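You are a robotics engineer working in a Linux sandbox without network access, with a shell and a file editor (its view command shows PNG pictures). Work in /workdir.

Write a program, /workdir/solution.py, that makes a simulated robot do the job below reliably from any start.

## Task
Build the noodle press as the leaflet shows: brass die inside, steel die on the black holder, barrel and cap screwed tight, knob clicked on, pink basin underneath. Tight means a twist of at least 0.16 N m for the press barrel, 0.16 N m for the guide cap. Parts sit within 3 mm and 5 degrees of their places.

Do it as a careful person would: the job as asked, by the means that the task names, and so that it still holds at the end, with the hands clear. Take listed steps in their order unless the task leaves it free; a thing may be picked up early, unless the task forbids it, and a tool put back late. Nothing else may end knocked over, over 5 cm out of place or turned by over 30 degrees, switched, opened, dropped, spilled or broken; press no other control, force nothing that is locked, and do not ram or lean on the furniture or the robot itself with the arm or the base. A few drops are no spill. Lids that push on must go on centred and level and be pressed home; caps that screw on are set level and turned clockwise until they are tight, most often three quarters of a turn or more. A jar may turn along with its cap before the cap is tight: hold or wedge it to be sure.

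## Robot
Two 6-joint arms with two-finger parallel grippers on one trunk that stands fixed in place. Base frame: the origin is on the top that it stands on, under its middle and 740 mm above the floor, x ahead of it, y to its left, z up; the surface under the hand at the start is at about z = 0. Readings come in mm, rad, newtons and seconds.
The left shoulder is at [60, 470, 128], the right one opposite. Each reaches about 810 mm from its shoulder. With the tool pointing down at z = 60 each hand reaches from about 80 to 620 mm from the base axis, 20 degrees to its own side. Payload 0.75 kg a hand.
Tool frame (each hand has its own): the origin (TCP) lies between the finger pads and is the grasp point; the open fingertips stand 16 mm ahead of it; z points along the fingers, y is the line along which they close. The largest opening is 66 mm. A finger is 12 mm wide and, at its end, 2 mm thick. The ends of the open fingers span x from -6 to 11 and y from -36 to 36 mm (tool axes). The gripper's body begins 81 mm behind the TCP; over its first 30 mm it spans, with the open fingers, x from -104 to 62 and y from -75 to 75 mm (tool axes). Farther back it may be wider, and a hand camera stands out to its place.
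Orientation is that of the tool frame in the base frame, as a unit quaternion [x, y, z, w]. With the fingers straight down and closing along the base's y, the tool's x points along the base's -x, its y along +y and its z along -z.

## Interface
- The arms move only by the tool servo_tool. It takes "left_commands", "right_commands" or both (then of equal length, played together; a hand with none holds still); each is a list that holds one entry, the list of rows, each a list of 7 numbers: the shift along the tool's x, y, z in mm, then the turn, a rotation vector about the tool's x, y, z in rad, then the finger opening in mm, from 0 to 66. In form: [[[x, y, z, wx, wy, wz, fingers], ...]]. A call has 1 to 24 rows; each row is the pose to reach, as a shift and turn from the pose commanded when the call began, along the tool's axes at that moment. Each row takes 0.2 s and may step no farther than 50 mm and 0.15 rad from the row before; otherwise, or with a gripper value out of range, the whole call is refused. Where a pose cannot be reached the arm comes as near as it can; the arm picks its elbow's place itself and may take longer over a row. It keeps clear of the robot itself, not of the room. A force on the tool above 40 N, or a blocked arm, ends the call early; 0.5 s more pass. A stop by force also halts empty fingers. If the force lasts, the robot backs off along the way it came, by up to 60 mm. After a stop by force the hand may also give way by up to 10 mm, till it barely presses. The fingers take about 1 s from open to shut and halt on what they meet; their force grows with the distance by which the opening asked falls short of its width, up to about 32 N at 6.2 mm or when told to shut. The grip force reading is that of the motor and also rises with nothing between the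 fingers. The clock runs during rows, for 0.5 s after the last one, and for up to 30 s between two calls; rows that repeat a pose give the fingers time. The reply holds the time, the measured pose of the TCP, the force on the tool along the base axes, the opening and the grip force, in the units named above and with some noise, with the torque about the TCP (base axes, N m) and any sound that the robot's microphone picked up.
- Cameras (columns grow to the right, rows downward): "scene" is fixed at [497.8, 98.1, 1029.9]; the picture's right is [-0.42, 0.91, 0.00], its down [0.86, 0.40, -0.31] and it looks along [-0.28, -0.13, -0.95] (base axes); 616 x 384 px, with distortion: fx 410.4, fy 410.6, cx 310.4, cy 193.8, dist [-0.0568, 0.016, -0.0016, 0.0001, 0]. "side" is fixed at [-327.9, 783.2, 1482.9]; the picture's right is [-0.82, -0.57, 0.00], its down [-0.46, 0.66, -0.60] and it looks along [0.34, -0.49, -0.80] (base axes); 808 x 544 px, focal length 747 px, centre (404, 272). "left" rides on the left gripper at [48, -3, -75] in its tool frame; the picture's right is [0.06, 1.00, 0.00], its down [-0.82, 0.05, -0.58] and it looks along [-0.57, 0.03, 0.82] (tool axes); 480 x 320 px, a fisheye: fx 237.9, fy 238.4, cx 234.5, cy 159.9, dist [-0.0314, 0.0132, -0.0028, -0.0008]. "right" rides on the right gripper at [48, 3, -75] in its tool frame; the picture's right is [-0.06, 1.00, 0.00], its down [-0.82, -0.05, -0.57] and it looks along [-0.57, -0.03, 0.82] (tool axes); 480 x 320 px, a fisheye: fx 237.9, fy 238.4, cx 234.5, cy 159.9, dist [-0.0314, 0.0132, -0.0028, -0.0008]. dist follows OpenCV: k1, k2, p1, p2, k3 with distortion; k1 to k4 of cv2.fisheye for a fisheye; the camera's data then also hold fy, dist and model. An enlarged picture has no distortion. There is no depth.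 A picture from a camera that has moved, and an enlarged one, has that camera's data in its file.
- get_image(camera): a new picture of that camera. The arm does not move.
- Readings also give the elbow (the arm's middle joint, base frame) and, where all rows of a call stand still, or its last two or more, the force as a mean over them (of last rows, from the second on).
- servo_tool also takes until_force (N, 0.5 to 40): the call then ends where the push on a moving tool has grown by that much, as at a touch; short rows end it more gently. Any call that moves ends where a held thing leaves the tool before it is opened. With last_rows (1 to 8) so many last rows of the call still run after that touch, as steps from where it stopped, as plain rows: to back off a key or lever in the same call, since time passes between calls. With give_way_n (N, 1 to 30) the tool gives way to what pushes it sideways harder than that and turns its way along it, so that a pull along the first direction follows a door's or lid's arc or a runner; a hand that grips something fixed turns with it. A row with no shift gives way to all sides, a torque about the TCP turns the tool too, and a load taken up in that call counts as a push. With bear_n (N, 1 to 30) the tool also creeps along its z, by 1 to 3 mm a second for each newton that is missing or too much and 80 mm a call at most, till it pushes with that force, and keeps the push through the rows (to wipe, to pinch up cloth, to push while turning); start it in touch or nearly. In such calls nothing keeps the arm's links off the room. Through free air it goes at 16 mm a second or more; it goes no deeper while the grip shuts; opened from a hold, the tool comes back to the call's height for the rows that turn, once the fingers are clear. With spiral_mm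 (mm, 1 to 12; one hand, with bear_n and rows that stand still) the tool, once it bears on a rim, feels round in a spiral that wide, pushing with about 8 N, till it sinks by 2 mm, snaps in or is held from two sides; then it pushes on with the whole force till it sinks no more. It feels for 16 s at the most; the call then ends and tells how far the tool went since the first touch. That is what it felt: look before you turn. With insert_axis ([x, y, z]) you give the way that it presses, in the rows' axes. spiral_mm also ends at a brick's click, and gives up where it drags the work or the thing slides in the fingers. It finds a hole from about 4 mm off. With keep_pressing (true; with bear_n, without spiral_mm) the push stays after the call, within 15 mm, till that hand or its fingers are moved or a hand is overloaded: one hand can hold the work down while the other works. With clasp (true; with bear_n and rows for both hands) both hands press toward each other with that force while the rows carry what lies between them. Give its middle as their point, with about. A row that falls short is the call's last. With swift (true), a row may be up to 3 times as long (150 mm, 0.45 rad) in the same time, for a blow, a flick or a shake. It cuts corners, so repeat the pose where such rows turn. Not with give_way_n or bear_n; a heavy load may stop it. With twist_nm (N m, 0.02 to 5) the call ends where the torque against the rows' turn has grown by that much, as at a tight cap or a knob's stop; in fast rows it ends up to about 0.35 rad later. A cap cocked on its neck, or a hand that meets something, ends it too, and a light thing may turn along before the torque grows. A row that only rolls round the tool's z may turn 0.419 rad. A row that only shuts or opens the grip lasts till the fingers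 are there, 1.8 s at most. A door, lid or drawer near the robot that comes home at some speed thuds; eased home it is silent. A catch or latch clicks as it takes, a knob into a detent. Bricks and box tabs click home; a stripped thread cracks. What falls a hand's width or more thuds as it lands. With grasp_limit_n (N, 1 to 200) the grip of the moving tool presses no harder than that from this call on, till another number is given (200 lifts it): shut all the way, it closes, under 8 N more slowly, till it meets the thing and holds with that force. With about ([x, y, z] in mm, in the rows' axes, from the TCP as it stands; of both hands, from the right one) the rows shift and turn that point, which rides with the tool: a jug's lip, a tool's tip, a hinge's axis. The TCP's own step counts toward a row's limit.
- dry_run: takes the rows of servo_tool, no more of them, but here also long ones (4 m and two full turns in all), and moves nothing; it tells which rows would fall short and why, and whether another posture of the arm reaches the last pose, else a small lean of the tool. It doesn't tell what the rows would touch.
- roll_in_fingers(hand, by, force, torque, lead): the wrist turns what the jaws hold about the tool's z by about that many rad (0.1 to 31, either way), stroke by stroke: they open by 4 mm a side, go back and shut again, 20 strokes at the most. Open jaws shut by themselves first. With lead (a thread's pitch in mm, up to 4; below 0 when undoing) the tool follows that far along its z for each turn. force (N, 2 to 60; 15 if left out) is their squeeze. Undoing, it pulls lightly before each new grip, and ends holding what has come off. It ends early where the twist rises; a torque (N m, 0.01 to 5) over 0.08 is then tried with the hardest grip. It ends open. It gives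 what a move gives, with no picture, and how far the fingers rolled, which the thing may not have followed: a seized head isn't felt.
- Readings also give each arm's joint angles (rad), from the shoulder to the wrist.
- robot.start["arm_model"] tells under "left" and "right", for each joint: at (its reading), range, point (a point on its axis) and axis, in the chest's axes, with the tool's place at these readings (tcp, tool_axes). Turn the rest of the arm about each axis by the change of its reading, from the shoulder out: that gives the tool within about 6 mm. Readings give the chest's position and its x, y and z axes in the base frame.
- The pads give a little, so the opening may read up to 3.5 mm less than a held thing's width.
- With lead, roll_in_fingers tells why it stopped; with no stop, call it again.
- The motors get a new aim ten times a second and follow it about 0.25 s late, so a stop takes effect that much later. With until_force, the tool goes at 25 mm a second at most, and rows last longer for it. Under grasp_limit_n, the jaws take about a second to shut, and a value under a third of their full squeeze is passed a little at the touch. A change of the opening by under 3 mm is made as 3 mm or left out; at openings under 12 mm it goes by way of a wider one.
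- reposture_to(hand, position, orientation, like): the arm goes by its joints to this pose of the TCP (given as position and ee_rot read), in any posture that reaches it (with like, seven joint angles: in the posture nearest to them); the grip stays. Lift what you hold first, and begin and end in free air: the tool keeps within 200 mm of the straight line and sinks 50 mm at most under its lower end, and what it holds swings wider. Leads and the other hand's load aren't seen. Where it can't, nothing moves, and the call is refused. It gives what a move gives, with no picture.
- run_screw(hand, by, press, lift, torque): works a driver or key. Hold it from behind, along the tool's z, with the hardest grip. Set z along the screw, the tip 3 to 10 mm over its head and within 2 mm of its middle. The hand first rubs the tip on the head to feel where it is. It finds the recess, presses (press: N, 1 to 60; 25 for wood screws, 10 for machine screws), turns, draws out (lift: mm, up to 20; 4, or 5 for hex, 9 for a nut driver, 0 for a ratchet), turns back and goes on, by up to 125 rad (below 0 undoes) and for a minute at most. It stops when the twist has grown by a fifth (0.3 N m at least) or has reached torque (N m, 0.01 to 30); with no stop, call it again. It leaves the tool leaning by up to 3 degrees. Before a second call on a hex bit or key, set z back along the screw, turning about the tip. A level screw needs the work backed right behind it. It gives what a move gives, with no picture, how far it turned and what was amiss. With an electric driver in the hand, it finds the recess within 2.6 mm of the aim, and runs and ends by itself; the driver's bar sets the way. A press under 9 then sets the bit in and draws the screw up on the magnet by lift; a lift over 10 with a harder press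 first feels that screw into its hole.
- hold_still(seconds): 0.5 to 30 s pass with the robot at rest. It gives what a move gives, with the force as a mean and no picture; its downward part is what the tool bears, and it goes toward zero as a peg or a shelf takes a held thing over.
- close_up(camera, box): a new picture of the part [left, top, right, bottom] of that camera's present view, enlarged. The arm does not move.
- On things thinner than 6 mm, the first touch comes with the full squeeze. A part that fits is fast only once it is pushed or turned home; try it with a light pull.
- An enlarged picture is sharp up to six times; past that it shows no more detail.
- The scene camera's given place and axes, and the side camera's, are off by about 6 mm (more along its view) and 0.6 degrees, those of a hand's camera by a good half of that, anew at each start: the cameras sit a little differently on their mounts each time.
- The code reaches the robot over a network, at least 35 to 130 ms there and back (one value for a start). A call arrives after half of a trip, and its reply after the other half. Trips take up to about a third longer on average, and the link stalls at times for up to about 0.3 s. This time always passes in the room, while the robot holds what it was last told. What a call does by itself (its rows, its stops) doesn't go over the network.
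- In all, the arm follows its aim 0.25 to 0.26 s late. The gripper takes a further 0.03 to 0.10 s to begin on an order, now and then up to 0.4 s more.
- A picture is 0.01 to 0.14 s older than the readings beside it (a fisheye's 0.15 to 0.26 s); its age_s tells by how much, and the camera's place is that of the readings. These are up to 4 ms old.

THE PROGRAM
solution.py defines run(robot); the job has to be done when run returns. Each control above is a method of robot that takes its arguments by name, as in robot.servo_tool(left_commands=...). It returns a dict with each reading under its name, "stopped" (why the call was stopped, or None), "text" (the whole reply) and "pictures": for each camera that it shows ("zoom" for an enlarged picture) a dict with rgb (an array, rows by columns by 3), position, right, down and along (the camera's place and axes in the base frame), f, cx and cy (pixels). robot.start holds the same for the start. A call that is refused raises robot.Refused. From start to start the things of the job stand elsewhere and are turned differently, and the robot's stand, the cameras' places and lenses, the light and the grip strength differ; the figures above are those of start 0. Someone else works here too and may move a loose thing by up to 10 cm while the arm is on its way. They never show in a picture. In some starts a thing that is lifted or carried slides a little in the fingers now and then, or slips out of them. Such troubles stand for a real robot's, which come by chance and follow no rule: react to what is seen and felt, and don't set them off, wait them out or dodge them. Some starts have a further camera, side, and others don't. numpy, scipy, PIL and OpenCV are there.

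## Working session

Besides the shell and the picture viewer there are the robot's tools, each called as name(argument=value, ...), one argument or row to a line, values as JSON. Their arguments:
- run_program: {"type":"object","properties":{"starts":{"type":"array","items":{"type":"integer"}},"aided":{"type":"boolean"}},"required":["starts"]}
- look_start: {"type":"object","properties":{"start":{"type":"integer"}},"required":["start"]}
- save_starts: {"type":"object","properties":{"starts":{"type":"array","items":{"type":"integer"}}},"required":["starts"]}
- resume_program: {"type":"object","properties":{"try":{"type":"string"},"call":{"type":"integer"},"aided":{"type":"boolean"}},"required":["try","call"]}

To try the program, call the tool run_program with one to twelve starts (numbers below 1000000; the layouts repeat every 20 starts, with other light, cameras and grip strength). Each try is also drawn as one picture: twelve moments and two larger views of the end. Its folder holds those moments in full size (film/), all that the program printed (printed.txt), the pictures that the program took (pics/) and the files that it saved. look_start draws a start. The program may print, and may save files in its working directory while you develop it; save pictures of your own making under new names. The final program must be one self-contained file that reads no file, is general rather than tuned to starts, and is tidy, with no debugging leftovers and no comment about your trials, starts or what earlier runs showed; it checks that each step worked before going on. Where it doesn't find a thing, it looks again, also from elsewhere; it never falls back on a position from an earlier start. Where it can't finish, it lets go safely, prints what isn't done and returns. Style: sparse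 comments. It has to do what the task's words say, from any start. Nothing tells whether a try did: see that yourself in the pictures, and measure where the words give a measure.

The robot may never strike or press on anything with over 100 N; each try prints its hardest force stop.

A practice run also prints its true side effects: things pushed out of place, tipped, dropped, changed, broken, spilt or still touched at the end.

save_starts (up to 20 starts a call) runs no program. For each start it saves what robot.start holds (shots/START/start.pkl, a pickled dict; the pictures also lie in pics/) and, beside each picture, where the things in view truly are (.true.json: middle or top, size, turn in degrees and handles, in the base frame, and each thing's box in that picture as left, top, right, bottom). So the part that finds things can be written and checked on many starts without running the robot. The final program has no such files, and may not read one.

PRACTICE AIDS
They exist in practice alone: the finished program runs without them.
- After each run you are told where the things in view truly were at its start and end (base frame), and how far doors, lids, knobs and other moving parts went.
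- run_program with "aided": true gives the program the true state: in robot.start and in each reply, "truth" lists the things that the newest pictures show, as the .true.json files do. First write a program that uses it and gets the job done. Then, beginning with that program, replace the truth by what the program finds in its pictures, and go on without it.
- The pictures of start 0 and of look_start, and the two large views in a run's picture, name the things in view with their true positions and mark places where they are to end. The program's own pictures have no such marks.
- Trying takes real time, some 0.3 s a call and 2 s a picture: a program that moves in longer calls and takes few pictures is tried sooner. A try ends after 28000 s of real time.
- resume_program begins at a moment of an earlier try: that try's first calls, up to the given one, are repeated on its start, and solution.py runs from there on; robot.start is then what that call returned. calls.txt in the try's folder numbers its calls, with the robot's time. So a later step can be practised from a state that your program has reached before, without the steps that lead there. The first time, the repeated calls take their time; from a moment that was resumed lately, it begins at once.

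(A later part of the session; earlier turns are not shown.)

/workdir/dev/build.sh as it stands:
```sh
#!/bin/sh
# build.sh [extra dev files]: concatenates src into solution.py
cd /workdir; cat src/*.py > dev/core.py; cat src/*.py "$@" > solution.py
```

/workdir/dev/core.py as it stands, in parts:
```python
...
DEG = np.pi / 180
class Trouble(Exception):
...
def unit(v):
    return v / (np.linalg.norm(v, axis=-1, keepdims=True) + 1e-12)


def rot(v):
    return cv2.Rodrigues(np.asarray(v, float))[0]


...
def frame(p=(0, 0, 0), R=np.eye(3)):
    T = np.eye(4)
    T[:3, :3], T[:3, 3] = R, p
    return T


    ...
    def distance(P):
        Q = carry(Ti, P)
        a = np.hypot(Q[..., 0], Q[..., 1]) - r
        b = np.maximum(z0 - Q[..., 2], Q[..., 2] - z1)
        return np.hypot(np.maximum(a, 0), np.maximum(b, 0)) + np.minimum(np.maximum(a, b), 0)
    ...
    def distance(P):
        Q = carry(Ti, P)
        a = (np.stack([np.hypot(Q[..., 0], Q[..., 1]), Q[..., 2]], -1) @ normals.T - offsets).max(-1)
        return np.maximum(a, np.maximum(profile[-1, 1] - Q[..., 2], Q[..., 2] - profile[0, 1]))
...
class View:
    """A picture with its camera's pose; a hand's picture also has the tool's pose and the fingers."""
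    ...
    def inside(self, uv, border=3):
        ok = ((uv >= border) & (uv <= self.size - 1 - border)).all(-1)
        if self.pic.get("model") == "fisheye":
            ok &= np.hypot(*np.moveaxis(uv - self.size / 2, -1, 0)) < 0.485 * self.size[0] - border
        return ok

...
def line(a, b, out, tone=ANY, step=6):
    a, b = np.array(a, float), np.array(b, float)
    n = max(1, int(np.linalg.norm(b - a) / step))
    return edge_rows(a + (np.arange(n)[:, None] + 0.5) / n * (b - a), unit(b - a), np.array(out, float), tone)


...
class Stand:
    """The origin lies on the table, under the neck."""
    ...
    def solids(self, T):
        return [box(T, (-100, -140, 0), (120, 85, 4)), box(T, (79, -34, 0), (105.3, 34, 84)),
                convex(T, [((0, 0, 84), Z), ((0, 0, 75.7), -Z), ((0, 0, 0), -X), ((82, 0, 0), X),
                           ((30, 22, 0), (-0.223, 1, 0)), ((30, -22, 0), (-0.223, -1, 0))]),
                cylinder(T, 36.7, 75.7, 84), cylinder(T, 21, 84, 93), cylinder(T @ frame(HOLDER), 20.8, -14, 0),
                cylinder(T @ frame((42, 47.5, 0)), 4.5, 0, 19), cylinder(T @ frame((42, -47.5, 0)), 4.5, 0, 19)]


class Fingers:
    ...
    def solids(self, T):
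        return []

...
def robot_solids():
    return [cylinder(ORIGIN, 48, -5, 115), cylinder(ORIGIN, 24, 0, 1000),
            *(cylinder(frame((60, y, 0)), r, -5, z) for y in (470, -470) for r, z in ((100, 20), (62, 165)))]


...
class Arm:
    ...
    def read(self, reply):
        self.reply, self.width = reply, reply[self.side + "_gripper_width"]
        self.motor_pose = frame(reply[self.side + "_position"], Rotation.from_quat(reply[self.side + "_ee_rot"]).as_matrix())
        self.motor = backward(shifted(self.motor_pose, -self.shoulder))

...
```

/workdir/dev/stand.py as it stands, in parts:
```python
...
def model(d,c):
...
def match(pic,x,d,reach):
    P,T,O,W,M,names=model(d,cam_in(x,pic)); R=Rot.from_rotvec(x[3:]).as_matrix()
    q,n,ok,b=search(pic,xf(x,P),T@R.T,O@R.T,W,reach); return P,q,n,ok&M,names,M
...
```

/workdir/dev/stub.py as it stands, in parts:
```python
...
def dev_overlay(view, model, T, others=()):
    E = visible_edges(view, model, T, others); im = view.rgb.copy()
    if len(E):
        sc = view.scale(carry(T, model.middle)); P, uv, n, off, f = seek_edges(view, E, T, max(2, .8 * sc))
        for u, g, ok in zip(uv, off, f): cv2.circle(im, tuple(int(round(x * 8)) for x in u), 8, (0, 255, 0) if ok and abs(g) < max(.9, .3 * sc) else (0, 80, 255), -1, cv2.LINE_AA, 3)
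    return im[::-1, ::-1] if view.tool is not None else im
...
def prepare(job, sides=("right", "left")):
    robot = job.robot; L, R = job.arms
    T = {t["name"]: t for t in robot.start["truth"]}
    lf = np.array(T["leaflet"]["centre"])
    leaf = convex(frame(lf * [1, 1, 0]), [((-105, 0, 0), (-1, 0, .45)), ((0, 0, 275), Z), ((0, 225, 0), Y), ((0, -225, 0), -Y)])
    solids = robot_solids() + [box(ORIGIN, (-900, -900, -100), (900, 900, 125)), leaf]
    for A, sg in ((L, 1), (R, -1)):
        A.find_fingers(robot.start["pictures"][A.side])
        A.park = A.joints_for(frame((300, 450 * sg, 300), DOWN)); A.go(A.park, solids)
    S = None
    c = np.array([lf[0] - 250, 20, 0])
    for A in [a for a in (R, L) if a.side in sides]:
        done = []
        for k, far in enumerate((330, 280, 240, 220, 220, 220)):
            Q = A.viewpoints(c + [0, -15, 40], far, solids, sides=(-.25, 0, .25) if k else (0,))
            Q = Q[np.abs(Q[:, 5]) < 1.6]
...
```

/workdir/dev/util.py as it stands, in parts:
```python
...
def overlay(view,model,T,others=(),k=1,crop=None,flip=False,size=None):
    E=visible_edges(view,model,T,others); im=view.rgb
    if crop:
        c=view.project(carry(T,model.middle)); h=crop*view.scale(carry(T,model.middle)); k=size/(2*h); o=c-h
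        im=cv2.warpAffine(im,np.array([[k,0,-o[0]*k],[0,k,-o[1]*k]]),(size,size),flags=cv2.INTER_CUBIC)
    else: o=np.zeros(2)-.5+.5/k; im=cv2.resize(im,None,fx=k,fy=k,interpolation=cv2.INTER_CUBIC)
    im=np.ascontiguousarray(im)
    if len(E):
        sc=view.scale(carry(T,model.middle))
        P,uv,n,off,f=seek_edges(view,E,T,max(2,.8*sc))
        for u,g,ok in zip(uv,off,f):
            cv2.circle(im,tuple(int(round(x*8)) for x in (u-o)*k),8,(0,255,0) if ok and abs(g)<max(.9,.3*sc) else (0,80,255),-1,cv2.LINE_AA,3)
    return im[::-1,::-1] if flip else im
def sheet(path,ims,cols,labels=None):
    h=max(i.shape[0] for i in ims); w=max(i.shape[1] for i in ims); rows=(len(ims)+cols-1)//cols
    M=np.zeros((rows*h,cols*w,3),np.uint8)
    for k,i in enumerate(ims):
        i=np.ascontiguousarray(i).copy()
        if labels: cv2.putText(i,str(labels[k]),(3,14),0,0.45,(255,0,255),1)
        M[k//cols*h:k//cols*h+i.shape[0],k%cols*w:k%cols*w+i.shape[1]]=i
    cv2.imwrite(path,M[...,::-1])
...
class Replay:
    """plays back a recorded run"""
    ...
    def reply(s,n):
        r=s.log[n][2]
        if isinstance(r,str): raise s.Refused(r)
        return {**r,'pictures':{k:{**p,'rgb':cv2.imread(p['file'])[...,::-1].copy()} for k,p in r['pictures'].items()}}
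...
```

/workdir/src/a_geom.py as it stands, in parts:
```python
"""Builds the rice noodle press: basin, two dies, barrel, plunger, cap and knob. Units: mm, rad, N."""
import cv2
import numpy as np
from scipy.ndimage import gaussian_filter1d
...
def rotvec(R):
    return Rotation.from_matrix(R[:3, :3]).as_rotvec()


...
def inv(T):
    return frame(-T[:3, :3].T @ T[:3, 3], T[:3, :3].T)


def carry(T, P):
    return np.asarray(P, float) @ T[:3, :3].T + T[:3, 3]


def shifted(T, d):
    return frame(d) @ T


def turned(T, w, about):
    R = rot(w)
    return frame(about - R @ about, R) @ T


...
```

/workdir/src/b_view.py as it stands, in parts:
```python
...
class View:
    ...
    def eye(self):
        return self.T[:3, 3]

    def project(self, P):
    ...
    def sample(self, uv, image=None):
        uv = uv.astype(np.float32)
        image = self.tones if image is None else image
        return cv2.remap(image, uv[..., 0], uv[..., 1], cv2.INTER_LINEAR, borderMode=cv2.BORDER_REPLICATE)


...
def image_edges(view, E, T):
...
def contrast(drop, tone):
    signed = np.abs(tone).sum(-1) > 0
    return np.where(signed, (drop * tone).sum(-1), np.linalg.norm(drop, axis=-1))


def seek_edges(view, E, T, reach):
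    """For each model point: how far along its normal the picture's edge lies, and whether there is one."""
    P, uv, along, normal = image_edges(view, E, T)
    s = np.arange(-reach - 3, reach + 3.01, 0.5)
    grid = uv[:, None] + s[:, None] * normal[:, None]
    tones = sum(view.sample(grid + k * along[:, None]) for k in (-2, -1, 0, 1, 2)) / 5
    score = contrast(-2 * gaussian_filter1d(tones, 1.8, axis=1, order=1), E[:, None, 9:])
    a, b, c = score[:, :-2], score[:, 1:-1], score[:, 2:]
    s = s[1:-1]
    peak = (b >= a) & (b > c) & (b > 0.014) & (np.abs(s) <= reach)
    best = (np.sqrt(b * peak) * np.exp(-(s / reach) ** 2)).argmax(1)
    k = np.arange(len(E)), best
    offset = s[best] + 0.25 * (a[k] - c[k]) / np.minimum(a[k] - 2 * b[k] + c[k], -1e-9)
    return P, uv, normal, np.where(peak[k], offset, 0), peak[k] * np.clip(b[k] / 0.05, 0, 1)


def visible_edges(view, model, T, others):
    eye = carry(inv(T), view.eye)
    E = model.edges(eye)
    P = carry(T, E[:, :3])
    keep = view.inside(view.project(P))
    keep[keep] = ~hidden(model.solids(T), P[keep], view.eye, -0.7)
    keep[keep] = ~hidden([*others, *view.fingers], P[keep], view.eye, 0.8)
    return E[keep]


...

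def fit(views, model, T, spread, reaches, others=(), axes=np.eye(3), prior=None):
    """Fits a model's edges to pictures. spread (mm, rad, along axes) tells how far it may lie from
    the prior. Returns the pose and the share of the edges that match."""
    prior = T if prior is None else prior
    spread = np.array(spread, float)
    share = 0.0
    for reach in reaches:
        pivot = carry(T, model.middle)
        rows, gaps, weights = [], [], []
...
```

View /workdir/v/a.png

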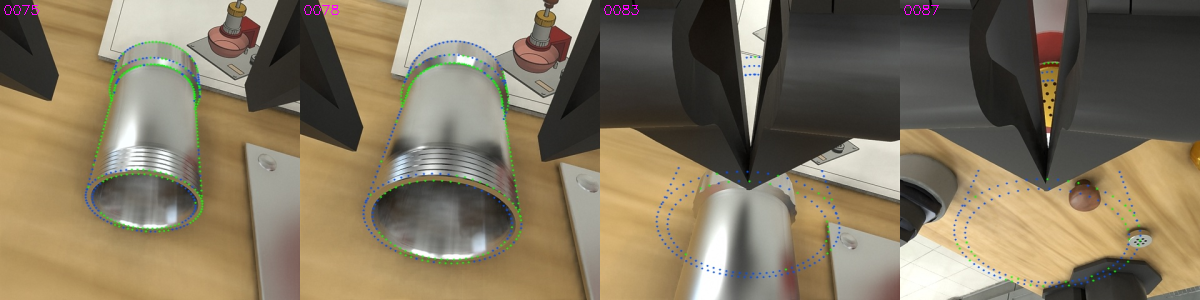

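```bash
cd /workdir
python3 - <<'E'
s=open('/workdir/src/b_view.py').read()
a=s.index('def seek_edges'); b=s.index('def visible_edges')
s=s[:a]+'''def seek_edges(view, E, T, reach):
    """For each model point the four best edges along its normal: their offsets and strengths."""
    P, uv, along, normal = image_edges(view, E, T)
    s = np.arange(-reach - 3, reach + 3.01, 0.5)
    grid = uv[:, None] + s[:, None] * normal[:, None]
    tones = sum(view.sample(grid + k * along[:, None]) for k in (-2, -1, 0, 1, 2)) / 5
    score = contrast(-2 * gaussian_filter1d(tones, 1.8, axis=1, order=1), E[:, None, 9:])
    a, b, c = score[:, :-2], score[:, 1:-1], score[:, 2:]
    s = s[1:-1]
    peak = (b >= a) & (b > c) & (b > 0.012) & (np.abs(s) <= reach)
    k = np.arange(len(E))[:, None], np.argsort(-b * peak * np.exp(-(s / reach) ** 2), axis=1)[:, :4]
    offset = s[k[1]] + 0.25 * (a[k] - c[k]) / np.minimum(a[k] - 2 * b[k] + c[k], -1e-9)
    strength = peak[k] * np.tanh(b[k] / 0.04)
    strength *= (b[k] / (b[k].max(1, keepdims=True) + 1e-9)).clip(0, 1) ** 0.3
    return P, uv, normal, np.where(peak[k], offset, 0), strength


'''+s[b:]
a=s.index('def fit(')
s=s[:a]+'''def consensus(J, offsets, strength, soft, off, spread, draws):
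    """The small motion that the most edges agree on, from random draws of edges, and its information."""
    prior = np.diag(spread ** -2.0)
    J, offsets, n = J / soft[:, None], offsets / soft[:, None], np.arange(len(J))

    def gains(x, widen=1.0):
        return strength / (1 + ((offsets - (x @ J.T)[..., None]) / widen) ** 2) ** 2

    def merit(x):
        return gains(x).max(-1).sum(-1) - (((x + off) / spread) ** 2).sum(-1)

    starts = np.zeros((1, 6))
    if draws and strength.any():
        random = np.random.default_rng(0)
        chance = strength.max(1) * (((J @ np.linalg.inv(J.T @ J + prior)) * J).sum(1) + 3 / len(J))
        i = random.choice(len(J), (draws, 7), p=chance / chance.sum())
        k = (strength[i] * random.random((draws, 7, 4))).argmax(-1)
        Jt = np.swapaxes(J[i], 1, 2)
        x = np.linalg.solve(Jt @ J[i] + prior, Jt @ offsets[i, k][..., None] - (prior @ off)[:, None])[..., 0]
        starts = np.vstack([starts, x[np.argsort(-merit(x))[:8]]])
    results = []
    for x in starts:
        for widen in (2, 1.4, 1, 1, 1):
            gain = gains(x, widen)
            k = gain.argmax(1)
            Jw = 0.25 * J.T * gain[n, k]
            x = np.linalg.solve(Jw @ J + prior, Jw @ offsets[n, k] - prior @ off)
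        results.append((x, Jw @ J))
    return max(results, key=lambda result: merit(result[0]))


class Fit(NamedTuple):
    pose: np.ndarray
    share: float
    information: np.ndarray


def fit(views, model, T, spread, reaches, others=(), axes=np.eye(3), prior=None):
    """Fits a model's edges to pictures, seeking within each reach (mm) in turn. spread (mm, rad, along
    axes) tells how far it may lie from the prior. share is the part of the edges that match."""
    prior = T if prior is None else prior
    for reach in reaches:
        pivot, found = carry(T, model.middle), []
        for view in views:
            E = visible_edges(view, model, T, others)
            if len(E) >= 4:
                scale = view.scale(carry(T, E[:, :3].mean(0)))
                pixels = max(2.0, reach * scale)
                P, uv, normal, offsets, strength = seek_edges(view, E, T, pixels)
                G = np.stack([((view.project(P + 0.1 * e) - uv) * normal).sum(1) * 10 for e in np.eye(3)], 1)
                found.append((np.hstack([G @ axes, np.cross(P - pivot, G) @ axes]), offsets, strength,
                              np.full(len(E), max(0.6, pixels / 5)), np.full(len(E), max(0.9, 0.3 * scale))))
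        if sum(len(part[0]) for part in found) < 20:
            return Fit(T, 0.0, np.zeros((6, 6)))
        J, offsets, strength, soft, near = map(np.concatenate, zip(*found))
        off = np.r_[(pivot - carry(prior, model.middle)) @ axes, rotvec(T @ inv(prior)) @ axes]
        x, information = consensus(J, offsets, strength, soft, off, np.array(spread, float), 500 * (reach > 1.6))
        T = shifted(turned(T, axes @ x[3:], pivot), axes @ x[:3])
    return Fit(T, float(((strength > 0) & (np.abs(offsets - (J @ x)[:, None]) < near[:, None])).any(1).mean()), information)
'''
open('/workdir/src/b_view.py','w').write(s)
s=open('/workdir/src/a_geom.py').read()
s=s.replace("import cv2\n","from typing import NamedTuple\n\nimport cv2\n")
open('/workdir/src/a_geom.py','w').write(s)
for f in ('dev/util.py','dev/stub.py'):
    s=open('/workdir/'+f).read()
    s=s.replace("(0,255,0) if ok and abs(g)<max(.9,.3*sc)","(0,255,0) if ((ok>0)&(abs(g)<max(.9,.3*sc))).any()").replace("(0, 255, 0) if ok and abs(g) < max(.9, .3 * sc)","(0, 255, 0) if ((ok > 0) & (abs(g) < max(.9, .3 * sc))).any()")
    open('/workdir/'+f,'w').write(s)
E
dev/build.sh; cat > dev/m5.py <<'E'
# replays the zooms of the barrel in runs 021/025 through the new fitter
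from util import *
import time
def load(d,n):
    rb=Replay(d); return rb
cases=[]
for d in ('runs/021_start2','runs/021_start10','runs/025_start10','runs/025_start2'):
    rb=Replay(d); log=open(d+'/log.txt').read().split('\n')
    for l in log:
        w=l.split()
        if len(w)>3 and w[1]=='measure' and w[2]=='barrel': cases.append((d,int(w[0]),rb.reply(int(w[0])-1)['pictures']['zoom']))
print([(d[-7:],n) for d,n,p in cases])
ims=[cases[i][2]['rgb'][::-1,::-1] for i in (3,6,9,13,17,20)]
sheet('v/a.png',ims,3)
E
python3 dev/m5.py
```

```text
[('_start2', 80), ('_start2', 83), ('_start2', 89), ('_start2', 93), ('_start2', 100), ('_start2', 106), ('_start2', 111), ('start10', 78), ('start10', 81), ('start10', 86), ('start10', 90), ('start10', 99), ('start10', 103), ('start10', 108), ('start10', 77), ('start10', 80), ('start10', 86), ('start10', 90), ('start10', 98), ('start10', 108), ('start10', 119), ('start10', 130), ('start10', 143), ('start10', 155), ('start10', 167), ('start10', 177), ('_start2', 75), ('_start2', 78), ('_start2', 83), ('_start2', 87), ('_start2', 91), ('_start2', 100), ('_start2', 111), ('_start2', 124), ('_start2', 136), ('_start2', 146), ('_start2', 159), ('_start2', 171), ('_start2', 184), ('_start2', 194), ('_start2', 206), ('_start2', 217), ('_start2', 228), ('_start2', 238), ('_start2', 248), ('_start2', 261), ('_start2', 272), ('_start2', 283), ('_start2', 293)]
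```

View /workdir/v/a.png

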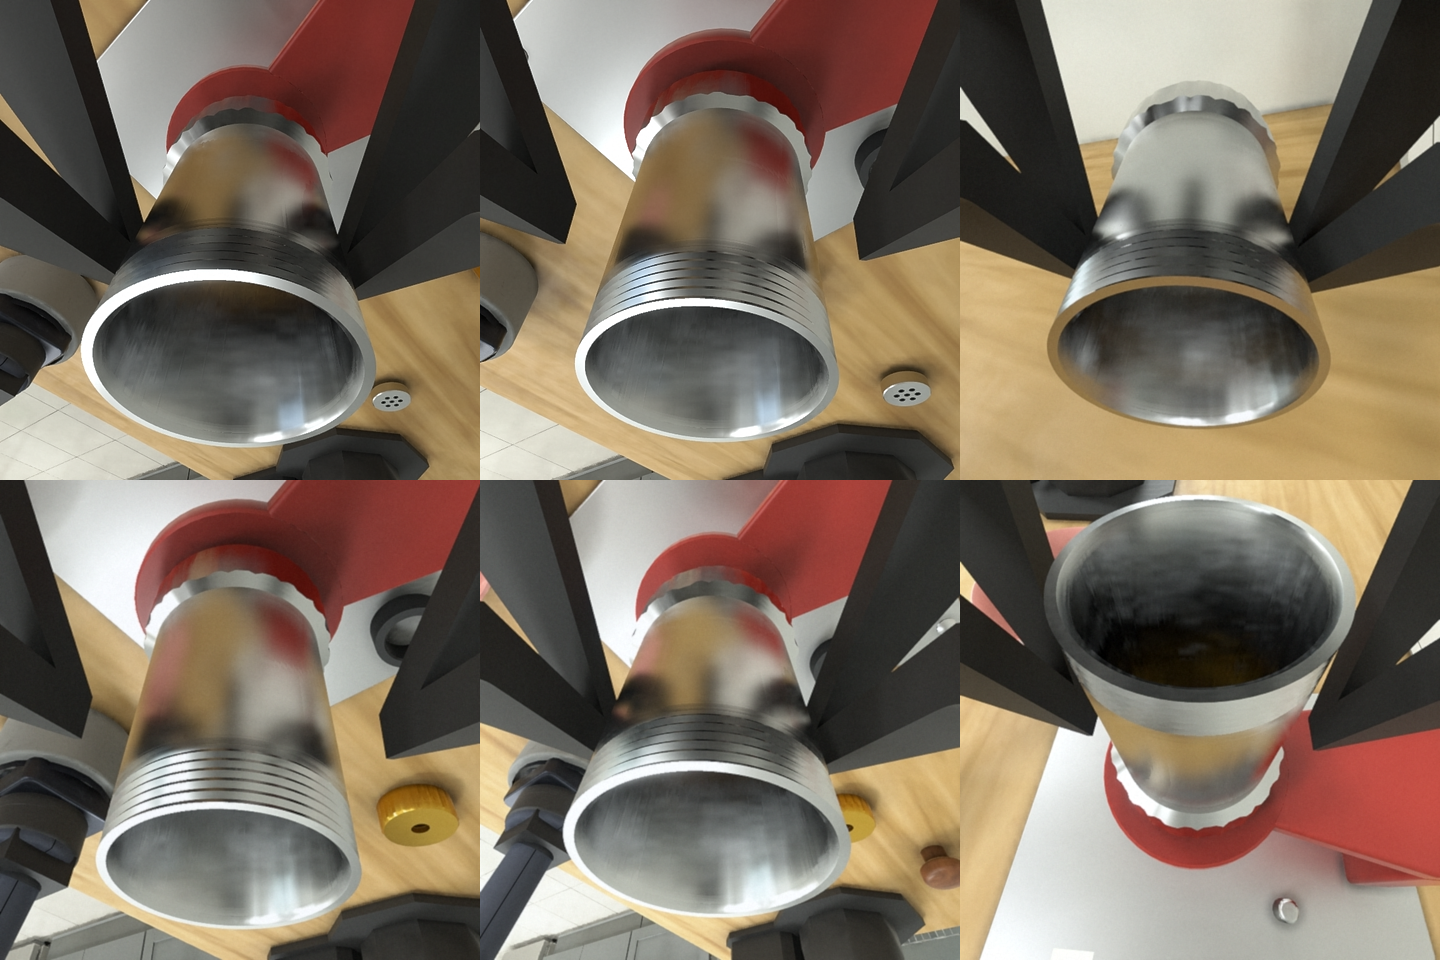

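```bash
cd /workdir && cat > dev/l2.py <<'E'
from util import *
NK={0:(324,57),1:(184,77),2:(269,26),3:(387,6),4:(324,10),5:(222,18),6:(381,14),7:(229,13),8:(371,25),9:(333,-44),10:(222,48),11:(310,61),12:(326,19),13:(312,74),14:(318,62),15:(360,2),16:(273,7),17:(321,69),18:(173,57),19:(321,-1)}
def scene(n):
    d=glob.glob(f'runs/00[78]_start{n+20}')[0]; T,log=pickle.load(open(d+'/log.pkl','rb')); return T,log
if __name__=='__main__':
  ims=[];lab=[]
  for n in (0,1,3,5,7,8,9,10,13,15,18,19):
    T,log=scene(n); v=View(log[0][2]); lf=np.array(T['leaflet']['centre'])
    x,y=np.meshgrid(np.arange(850,-200,-4.),np.arange(750,-750,-4.),indexing='ij')
    im=v.sample(v.project(np.stack([x,y,0*x],-1)),v.rgb).copy()
    def px(p): return int((750-p[1])/4),int((850-p[0])/4)
    for dx in (100,150,200): cv2.line(im,px((lf[0]+dx,750)),px((lf[0]+dx,-750)),(0,0,255),1)
    for yy in (-600,600): cv2.line(im,px((850,yy)),px((-200,yy)),(0,255,0),1)
    cv2.line(im,px((-50,750)),px((-50,-750)),(0,255,0),1)
    ims.append(im); lab.append(f'{n} {lf[0]:.0f} {lf[0]-NK[n][0]:.0f}')
  sheet('v/a.png',ims,4,lab)
E
python3 dev/l2.py
```

```text
(no output)
```

View /workdir/v/a.png

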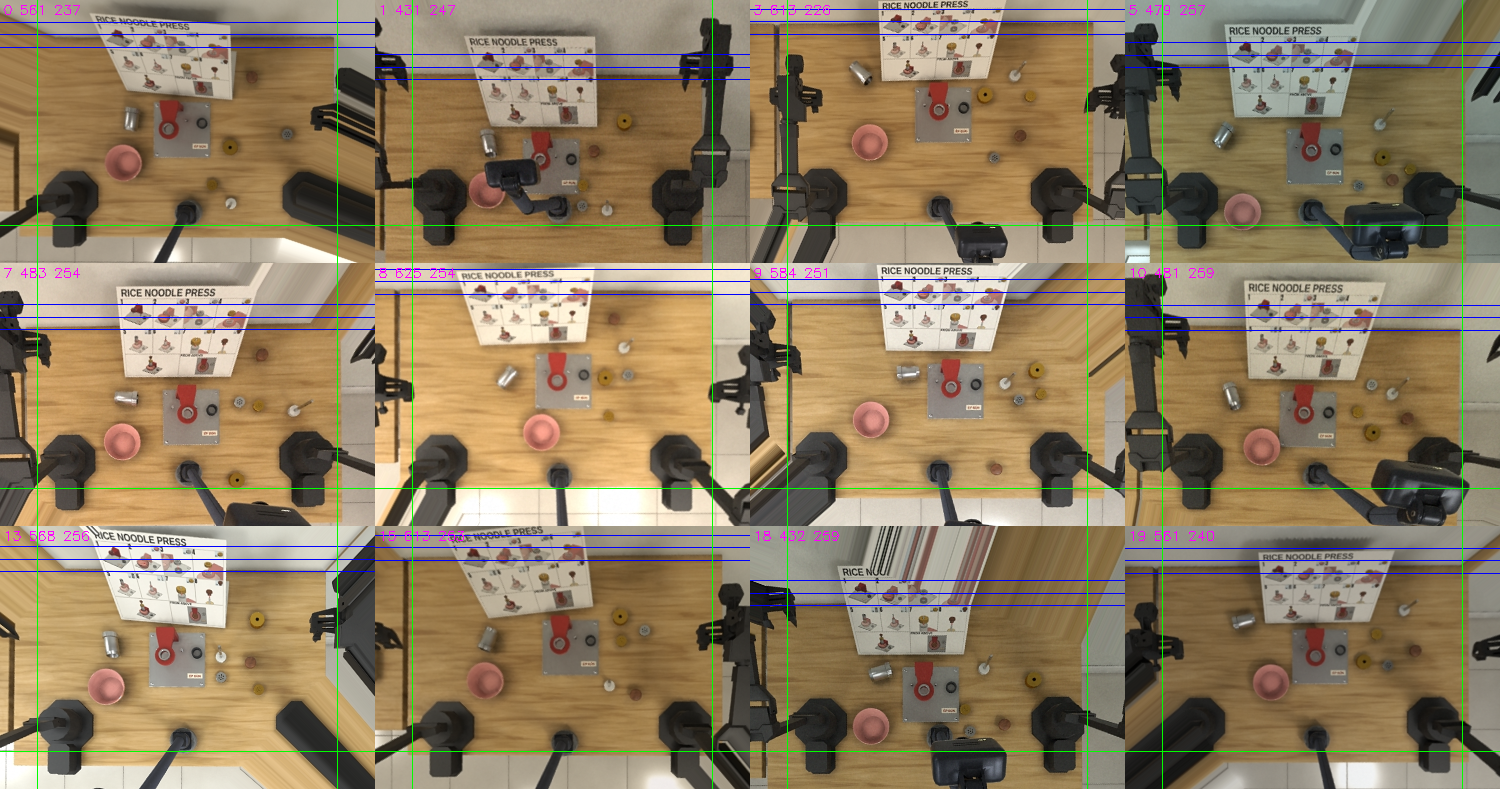

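```bash
cd /workdir
cat > dev/d1.py <<'E'
from l2 import *
import collections
PARTS={'fine die':BrassDie,'coarse die':SteelDie,'guide cap':Cap,'wooden knob':Knob,'press plunger':Plunger,'press barrel':Barrel,'noodle basin':Basin}
def top_down(view, centre, half, z, step=3):
    a = np.arange(-half, half + 0.01, step)
    P = np.stack([*np.meshgrid(centre[0] + a, centre[1] + a, indexing="ij"), np.full((len(a), len(a)), z)], -1)
    uv = view.project(P)
    return P, view.sample(uv), view.inside(uv)
out=collections.defaultdict(list); VV=[]
for n in range(20):
    T,log=scene(n); S=frame((*NK[n],0))
    lf=T['leaflet']; LT=frame(np.array(lf['centre'])*[1,1,0],rot((lf['yaw']+90)*DEG*Z))
    for k,r,p in log:
        if k=='scenez': continue
        v=View(p); seen,sh,_=fit([v],Stand(),S,[20,20,15,.04,.04,.04],[25,16,10,6,4])
        if sh<.6: continue
        v=View(p,S@inv(seen)@v.T); VV.append((n,k,p,v.T))
pickle.dump(VV,open('dev/survey.pkl','wb')); print(len(VV),collections.Counter(k for n,k,p,T in VV))
E
python3 dev/d1.py
```

```text
113 Counter({'right': 48, 'left': 45, 'scene': 20})
```

```bash
cd /workdir && cat > dev/d2.py <<'E'
from l2 import *
import collections
from d1 import top_down,PARTS
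E
sed -i 's/^out=collections/if __name__!="__main__": raise StopIteration\nout=collections/' dev/d1.py; cat > dev/d2.py <<'E'
from l2 import *
import collections
PARTS={'fine die':BrassDie,'coarse die':SteelDie,'guide cap':Cap,'wooden knob':Knob,'press plunger':Plunger,'press barrel':Barrel,'noodle basin':Basin}
def top_down(view, centre, half, z, step=3):
    a = np.arange(-half, half + 0.01, step)
    P = np.stack([*np.meshgrid(centre[0] + a, centre[1] + a, indexing="ij"), np.full((len(a), len(a)), z)], -1)
    uv = view.project(P)
    return P, view.sample(uv), view.inside(uv)
L=pickle.load(open('dev/layouts.pkl','rb')); VV=pickle.load(open('dev/survey.pkl','rb'))
if __name__=='__main__':
  out=collections.defaultdict(list); crops=collections.defaultdict(list)
  for n,k,p,Tc in VV:
    v=View(p,Tc); S=frame((*NK[n],0))
    P,t,ok=top_down(v,(250,0),420,0,6); ok&=(P[...,0]>-50)&(P[...,0]<NK[n][0]+130)&(distance(Stand().solids(S)+robot_solids(),P)>10)
    wood=np.median(t[ok],0); out['wood'].append(wood)
    for name,(z,r) in {'fine die':(13,15),'coarse die':(14,15),'guide cap':(18,20),'wooden knob':(30,15),'press plunger':(12,15),'press barrel':(40,12),'noodle basin':(25,40)}.items():
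        c=np.array(L[n][name]['centre']); P,t,ok=top_down(v,c,r*.75,z,1.5)
        if not ok.all() or unit(v.eye-c)[2]<.62: continue
        if k!='scene':
            uv=v.project(c)
            if uv[1]<150 and abs(uv[0]-240)>50: continue
        out[name].append(np.median(t.reshape(-1,3),0)-wood); out[name][-1]=np.r_[out[name][-1],out[name][-1][2]/wood[2]]
  for k,a in out.items(): print(k,len(a)); print(np.percentile(a,[3,10,50,90,97],axis=0).T)
E
python3 dev/d2.py
```

```text
wood 113
[[4.65 4.72 4.86 5.1  5.19]
 [0.13 0.15 0.19 0.24 0.26]
 [0.28 0.3  0.38 0.43 0.45]]
fine die 41
[[-0.7  -0.5  -0.37 -0.28 -0.16]
 [-0.07  0.01  0.04  0.07  0.08]
 [-0.17  0.12  0.49  0.55  0.57]
 [-0.46  0.27  1.23  1.55  1.74]]
coarse die 40
[[-0.97 -0.27 -0.11  0.03  0.1 ]
 [-0.2  -0.19 -0.16 -0.11 -0.05]
 [-0.33 -0.33 -0.28 -0.21 -0.1 ]
 [-0.93 -0.9  -0.78 -0.59 -0.25]]
guide cap 35
[[-0.52 -0.46 -0.36 -0.25 -0.23]
 [ 0.02  0.03  0.04  0.07  0.07]
 [ 0.26  0.49  0.53  0.59  0.62]
 [ 0.63  1.13  1.33  1.68  1.89]]
wooden knob 37
[[-0.57 -0.52 -0.4  -0.29 -0.25]
 [ 0.09  0.1   0.14  0.16  0.17]
 [-0.13 -0.11 -0.08 -0.03  0.02]
 [-0.35 -0.3  -0.22 -0.08  0.07]]
press plunger 33
[[-0.05  0.1   0.25  0.38  0.4 ]
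 [-0.19 -0.19 -0.17 -0.13 -0.11]
 [-0.34 -0.33 -0.31 -0.25 -0.23]
 [-0.94 -0.89 -0.77 -0.67 -0.52]]
press barrel 36
[[-1.25 -0.09  0.15  0.42  0.51]
 [-0.21 -0.2  -0.18 -0.15 -0.12]
 [-0.4  -0.38 -0.34 -0.3  -0.25]
 [-1.01 -0.94 -0.87 -0.74 -0.69]]
noodle basin 32
[[-0.1   0.01  0.07  0.11  0.14]
 [ 0.15  0.18  0.19  0.2   0.21]
 [-0.32 -0.31 -0.3  -0.29 -0.22]
 [-0.89 -0.83 -0.78 -0.68 -0.66]]
```

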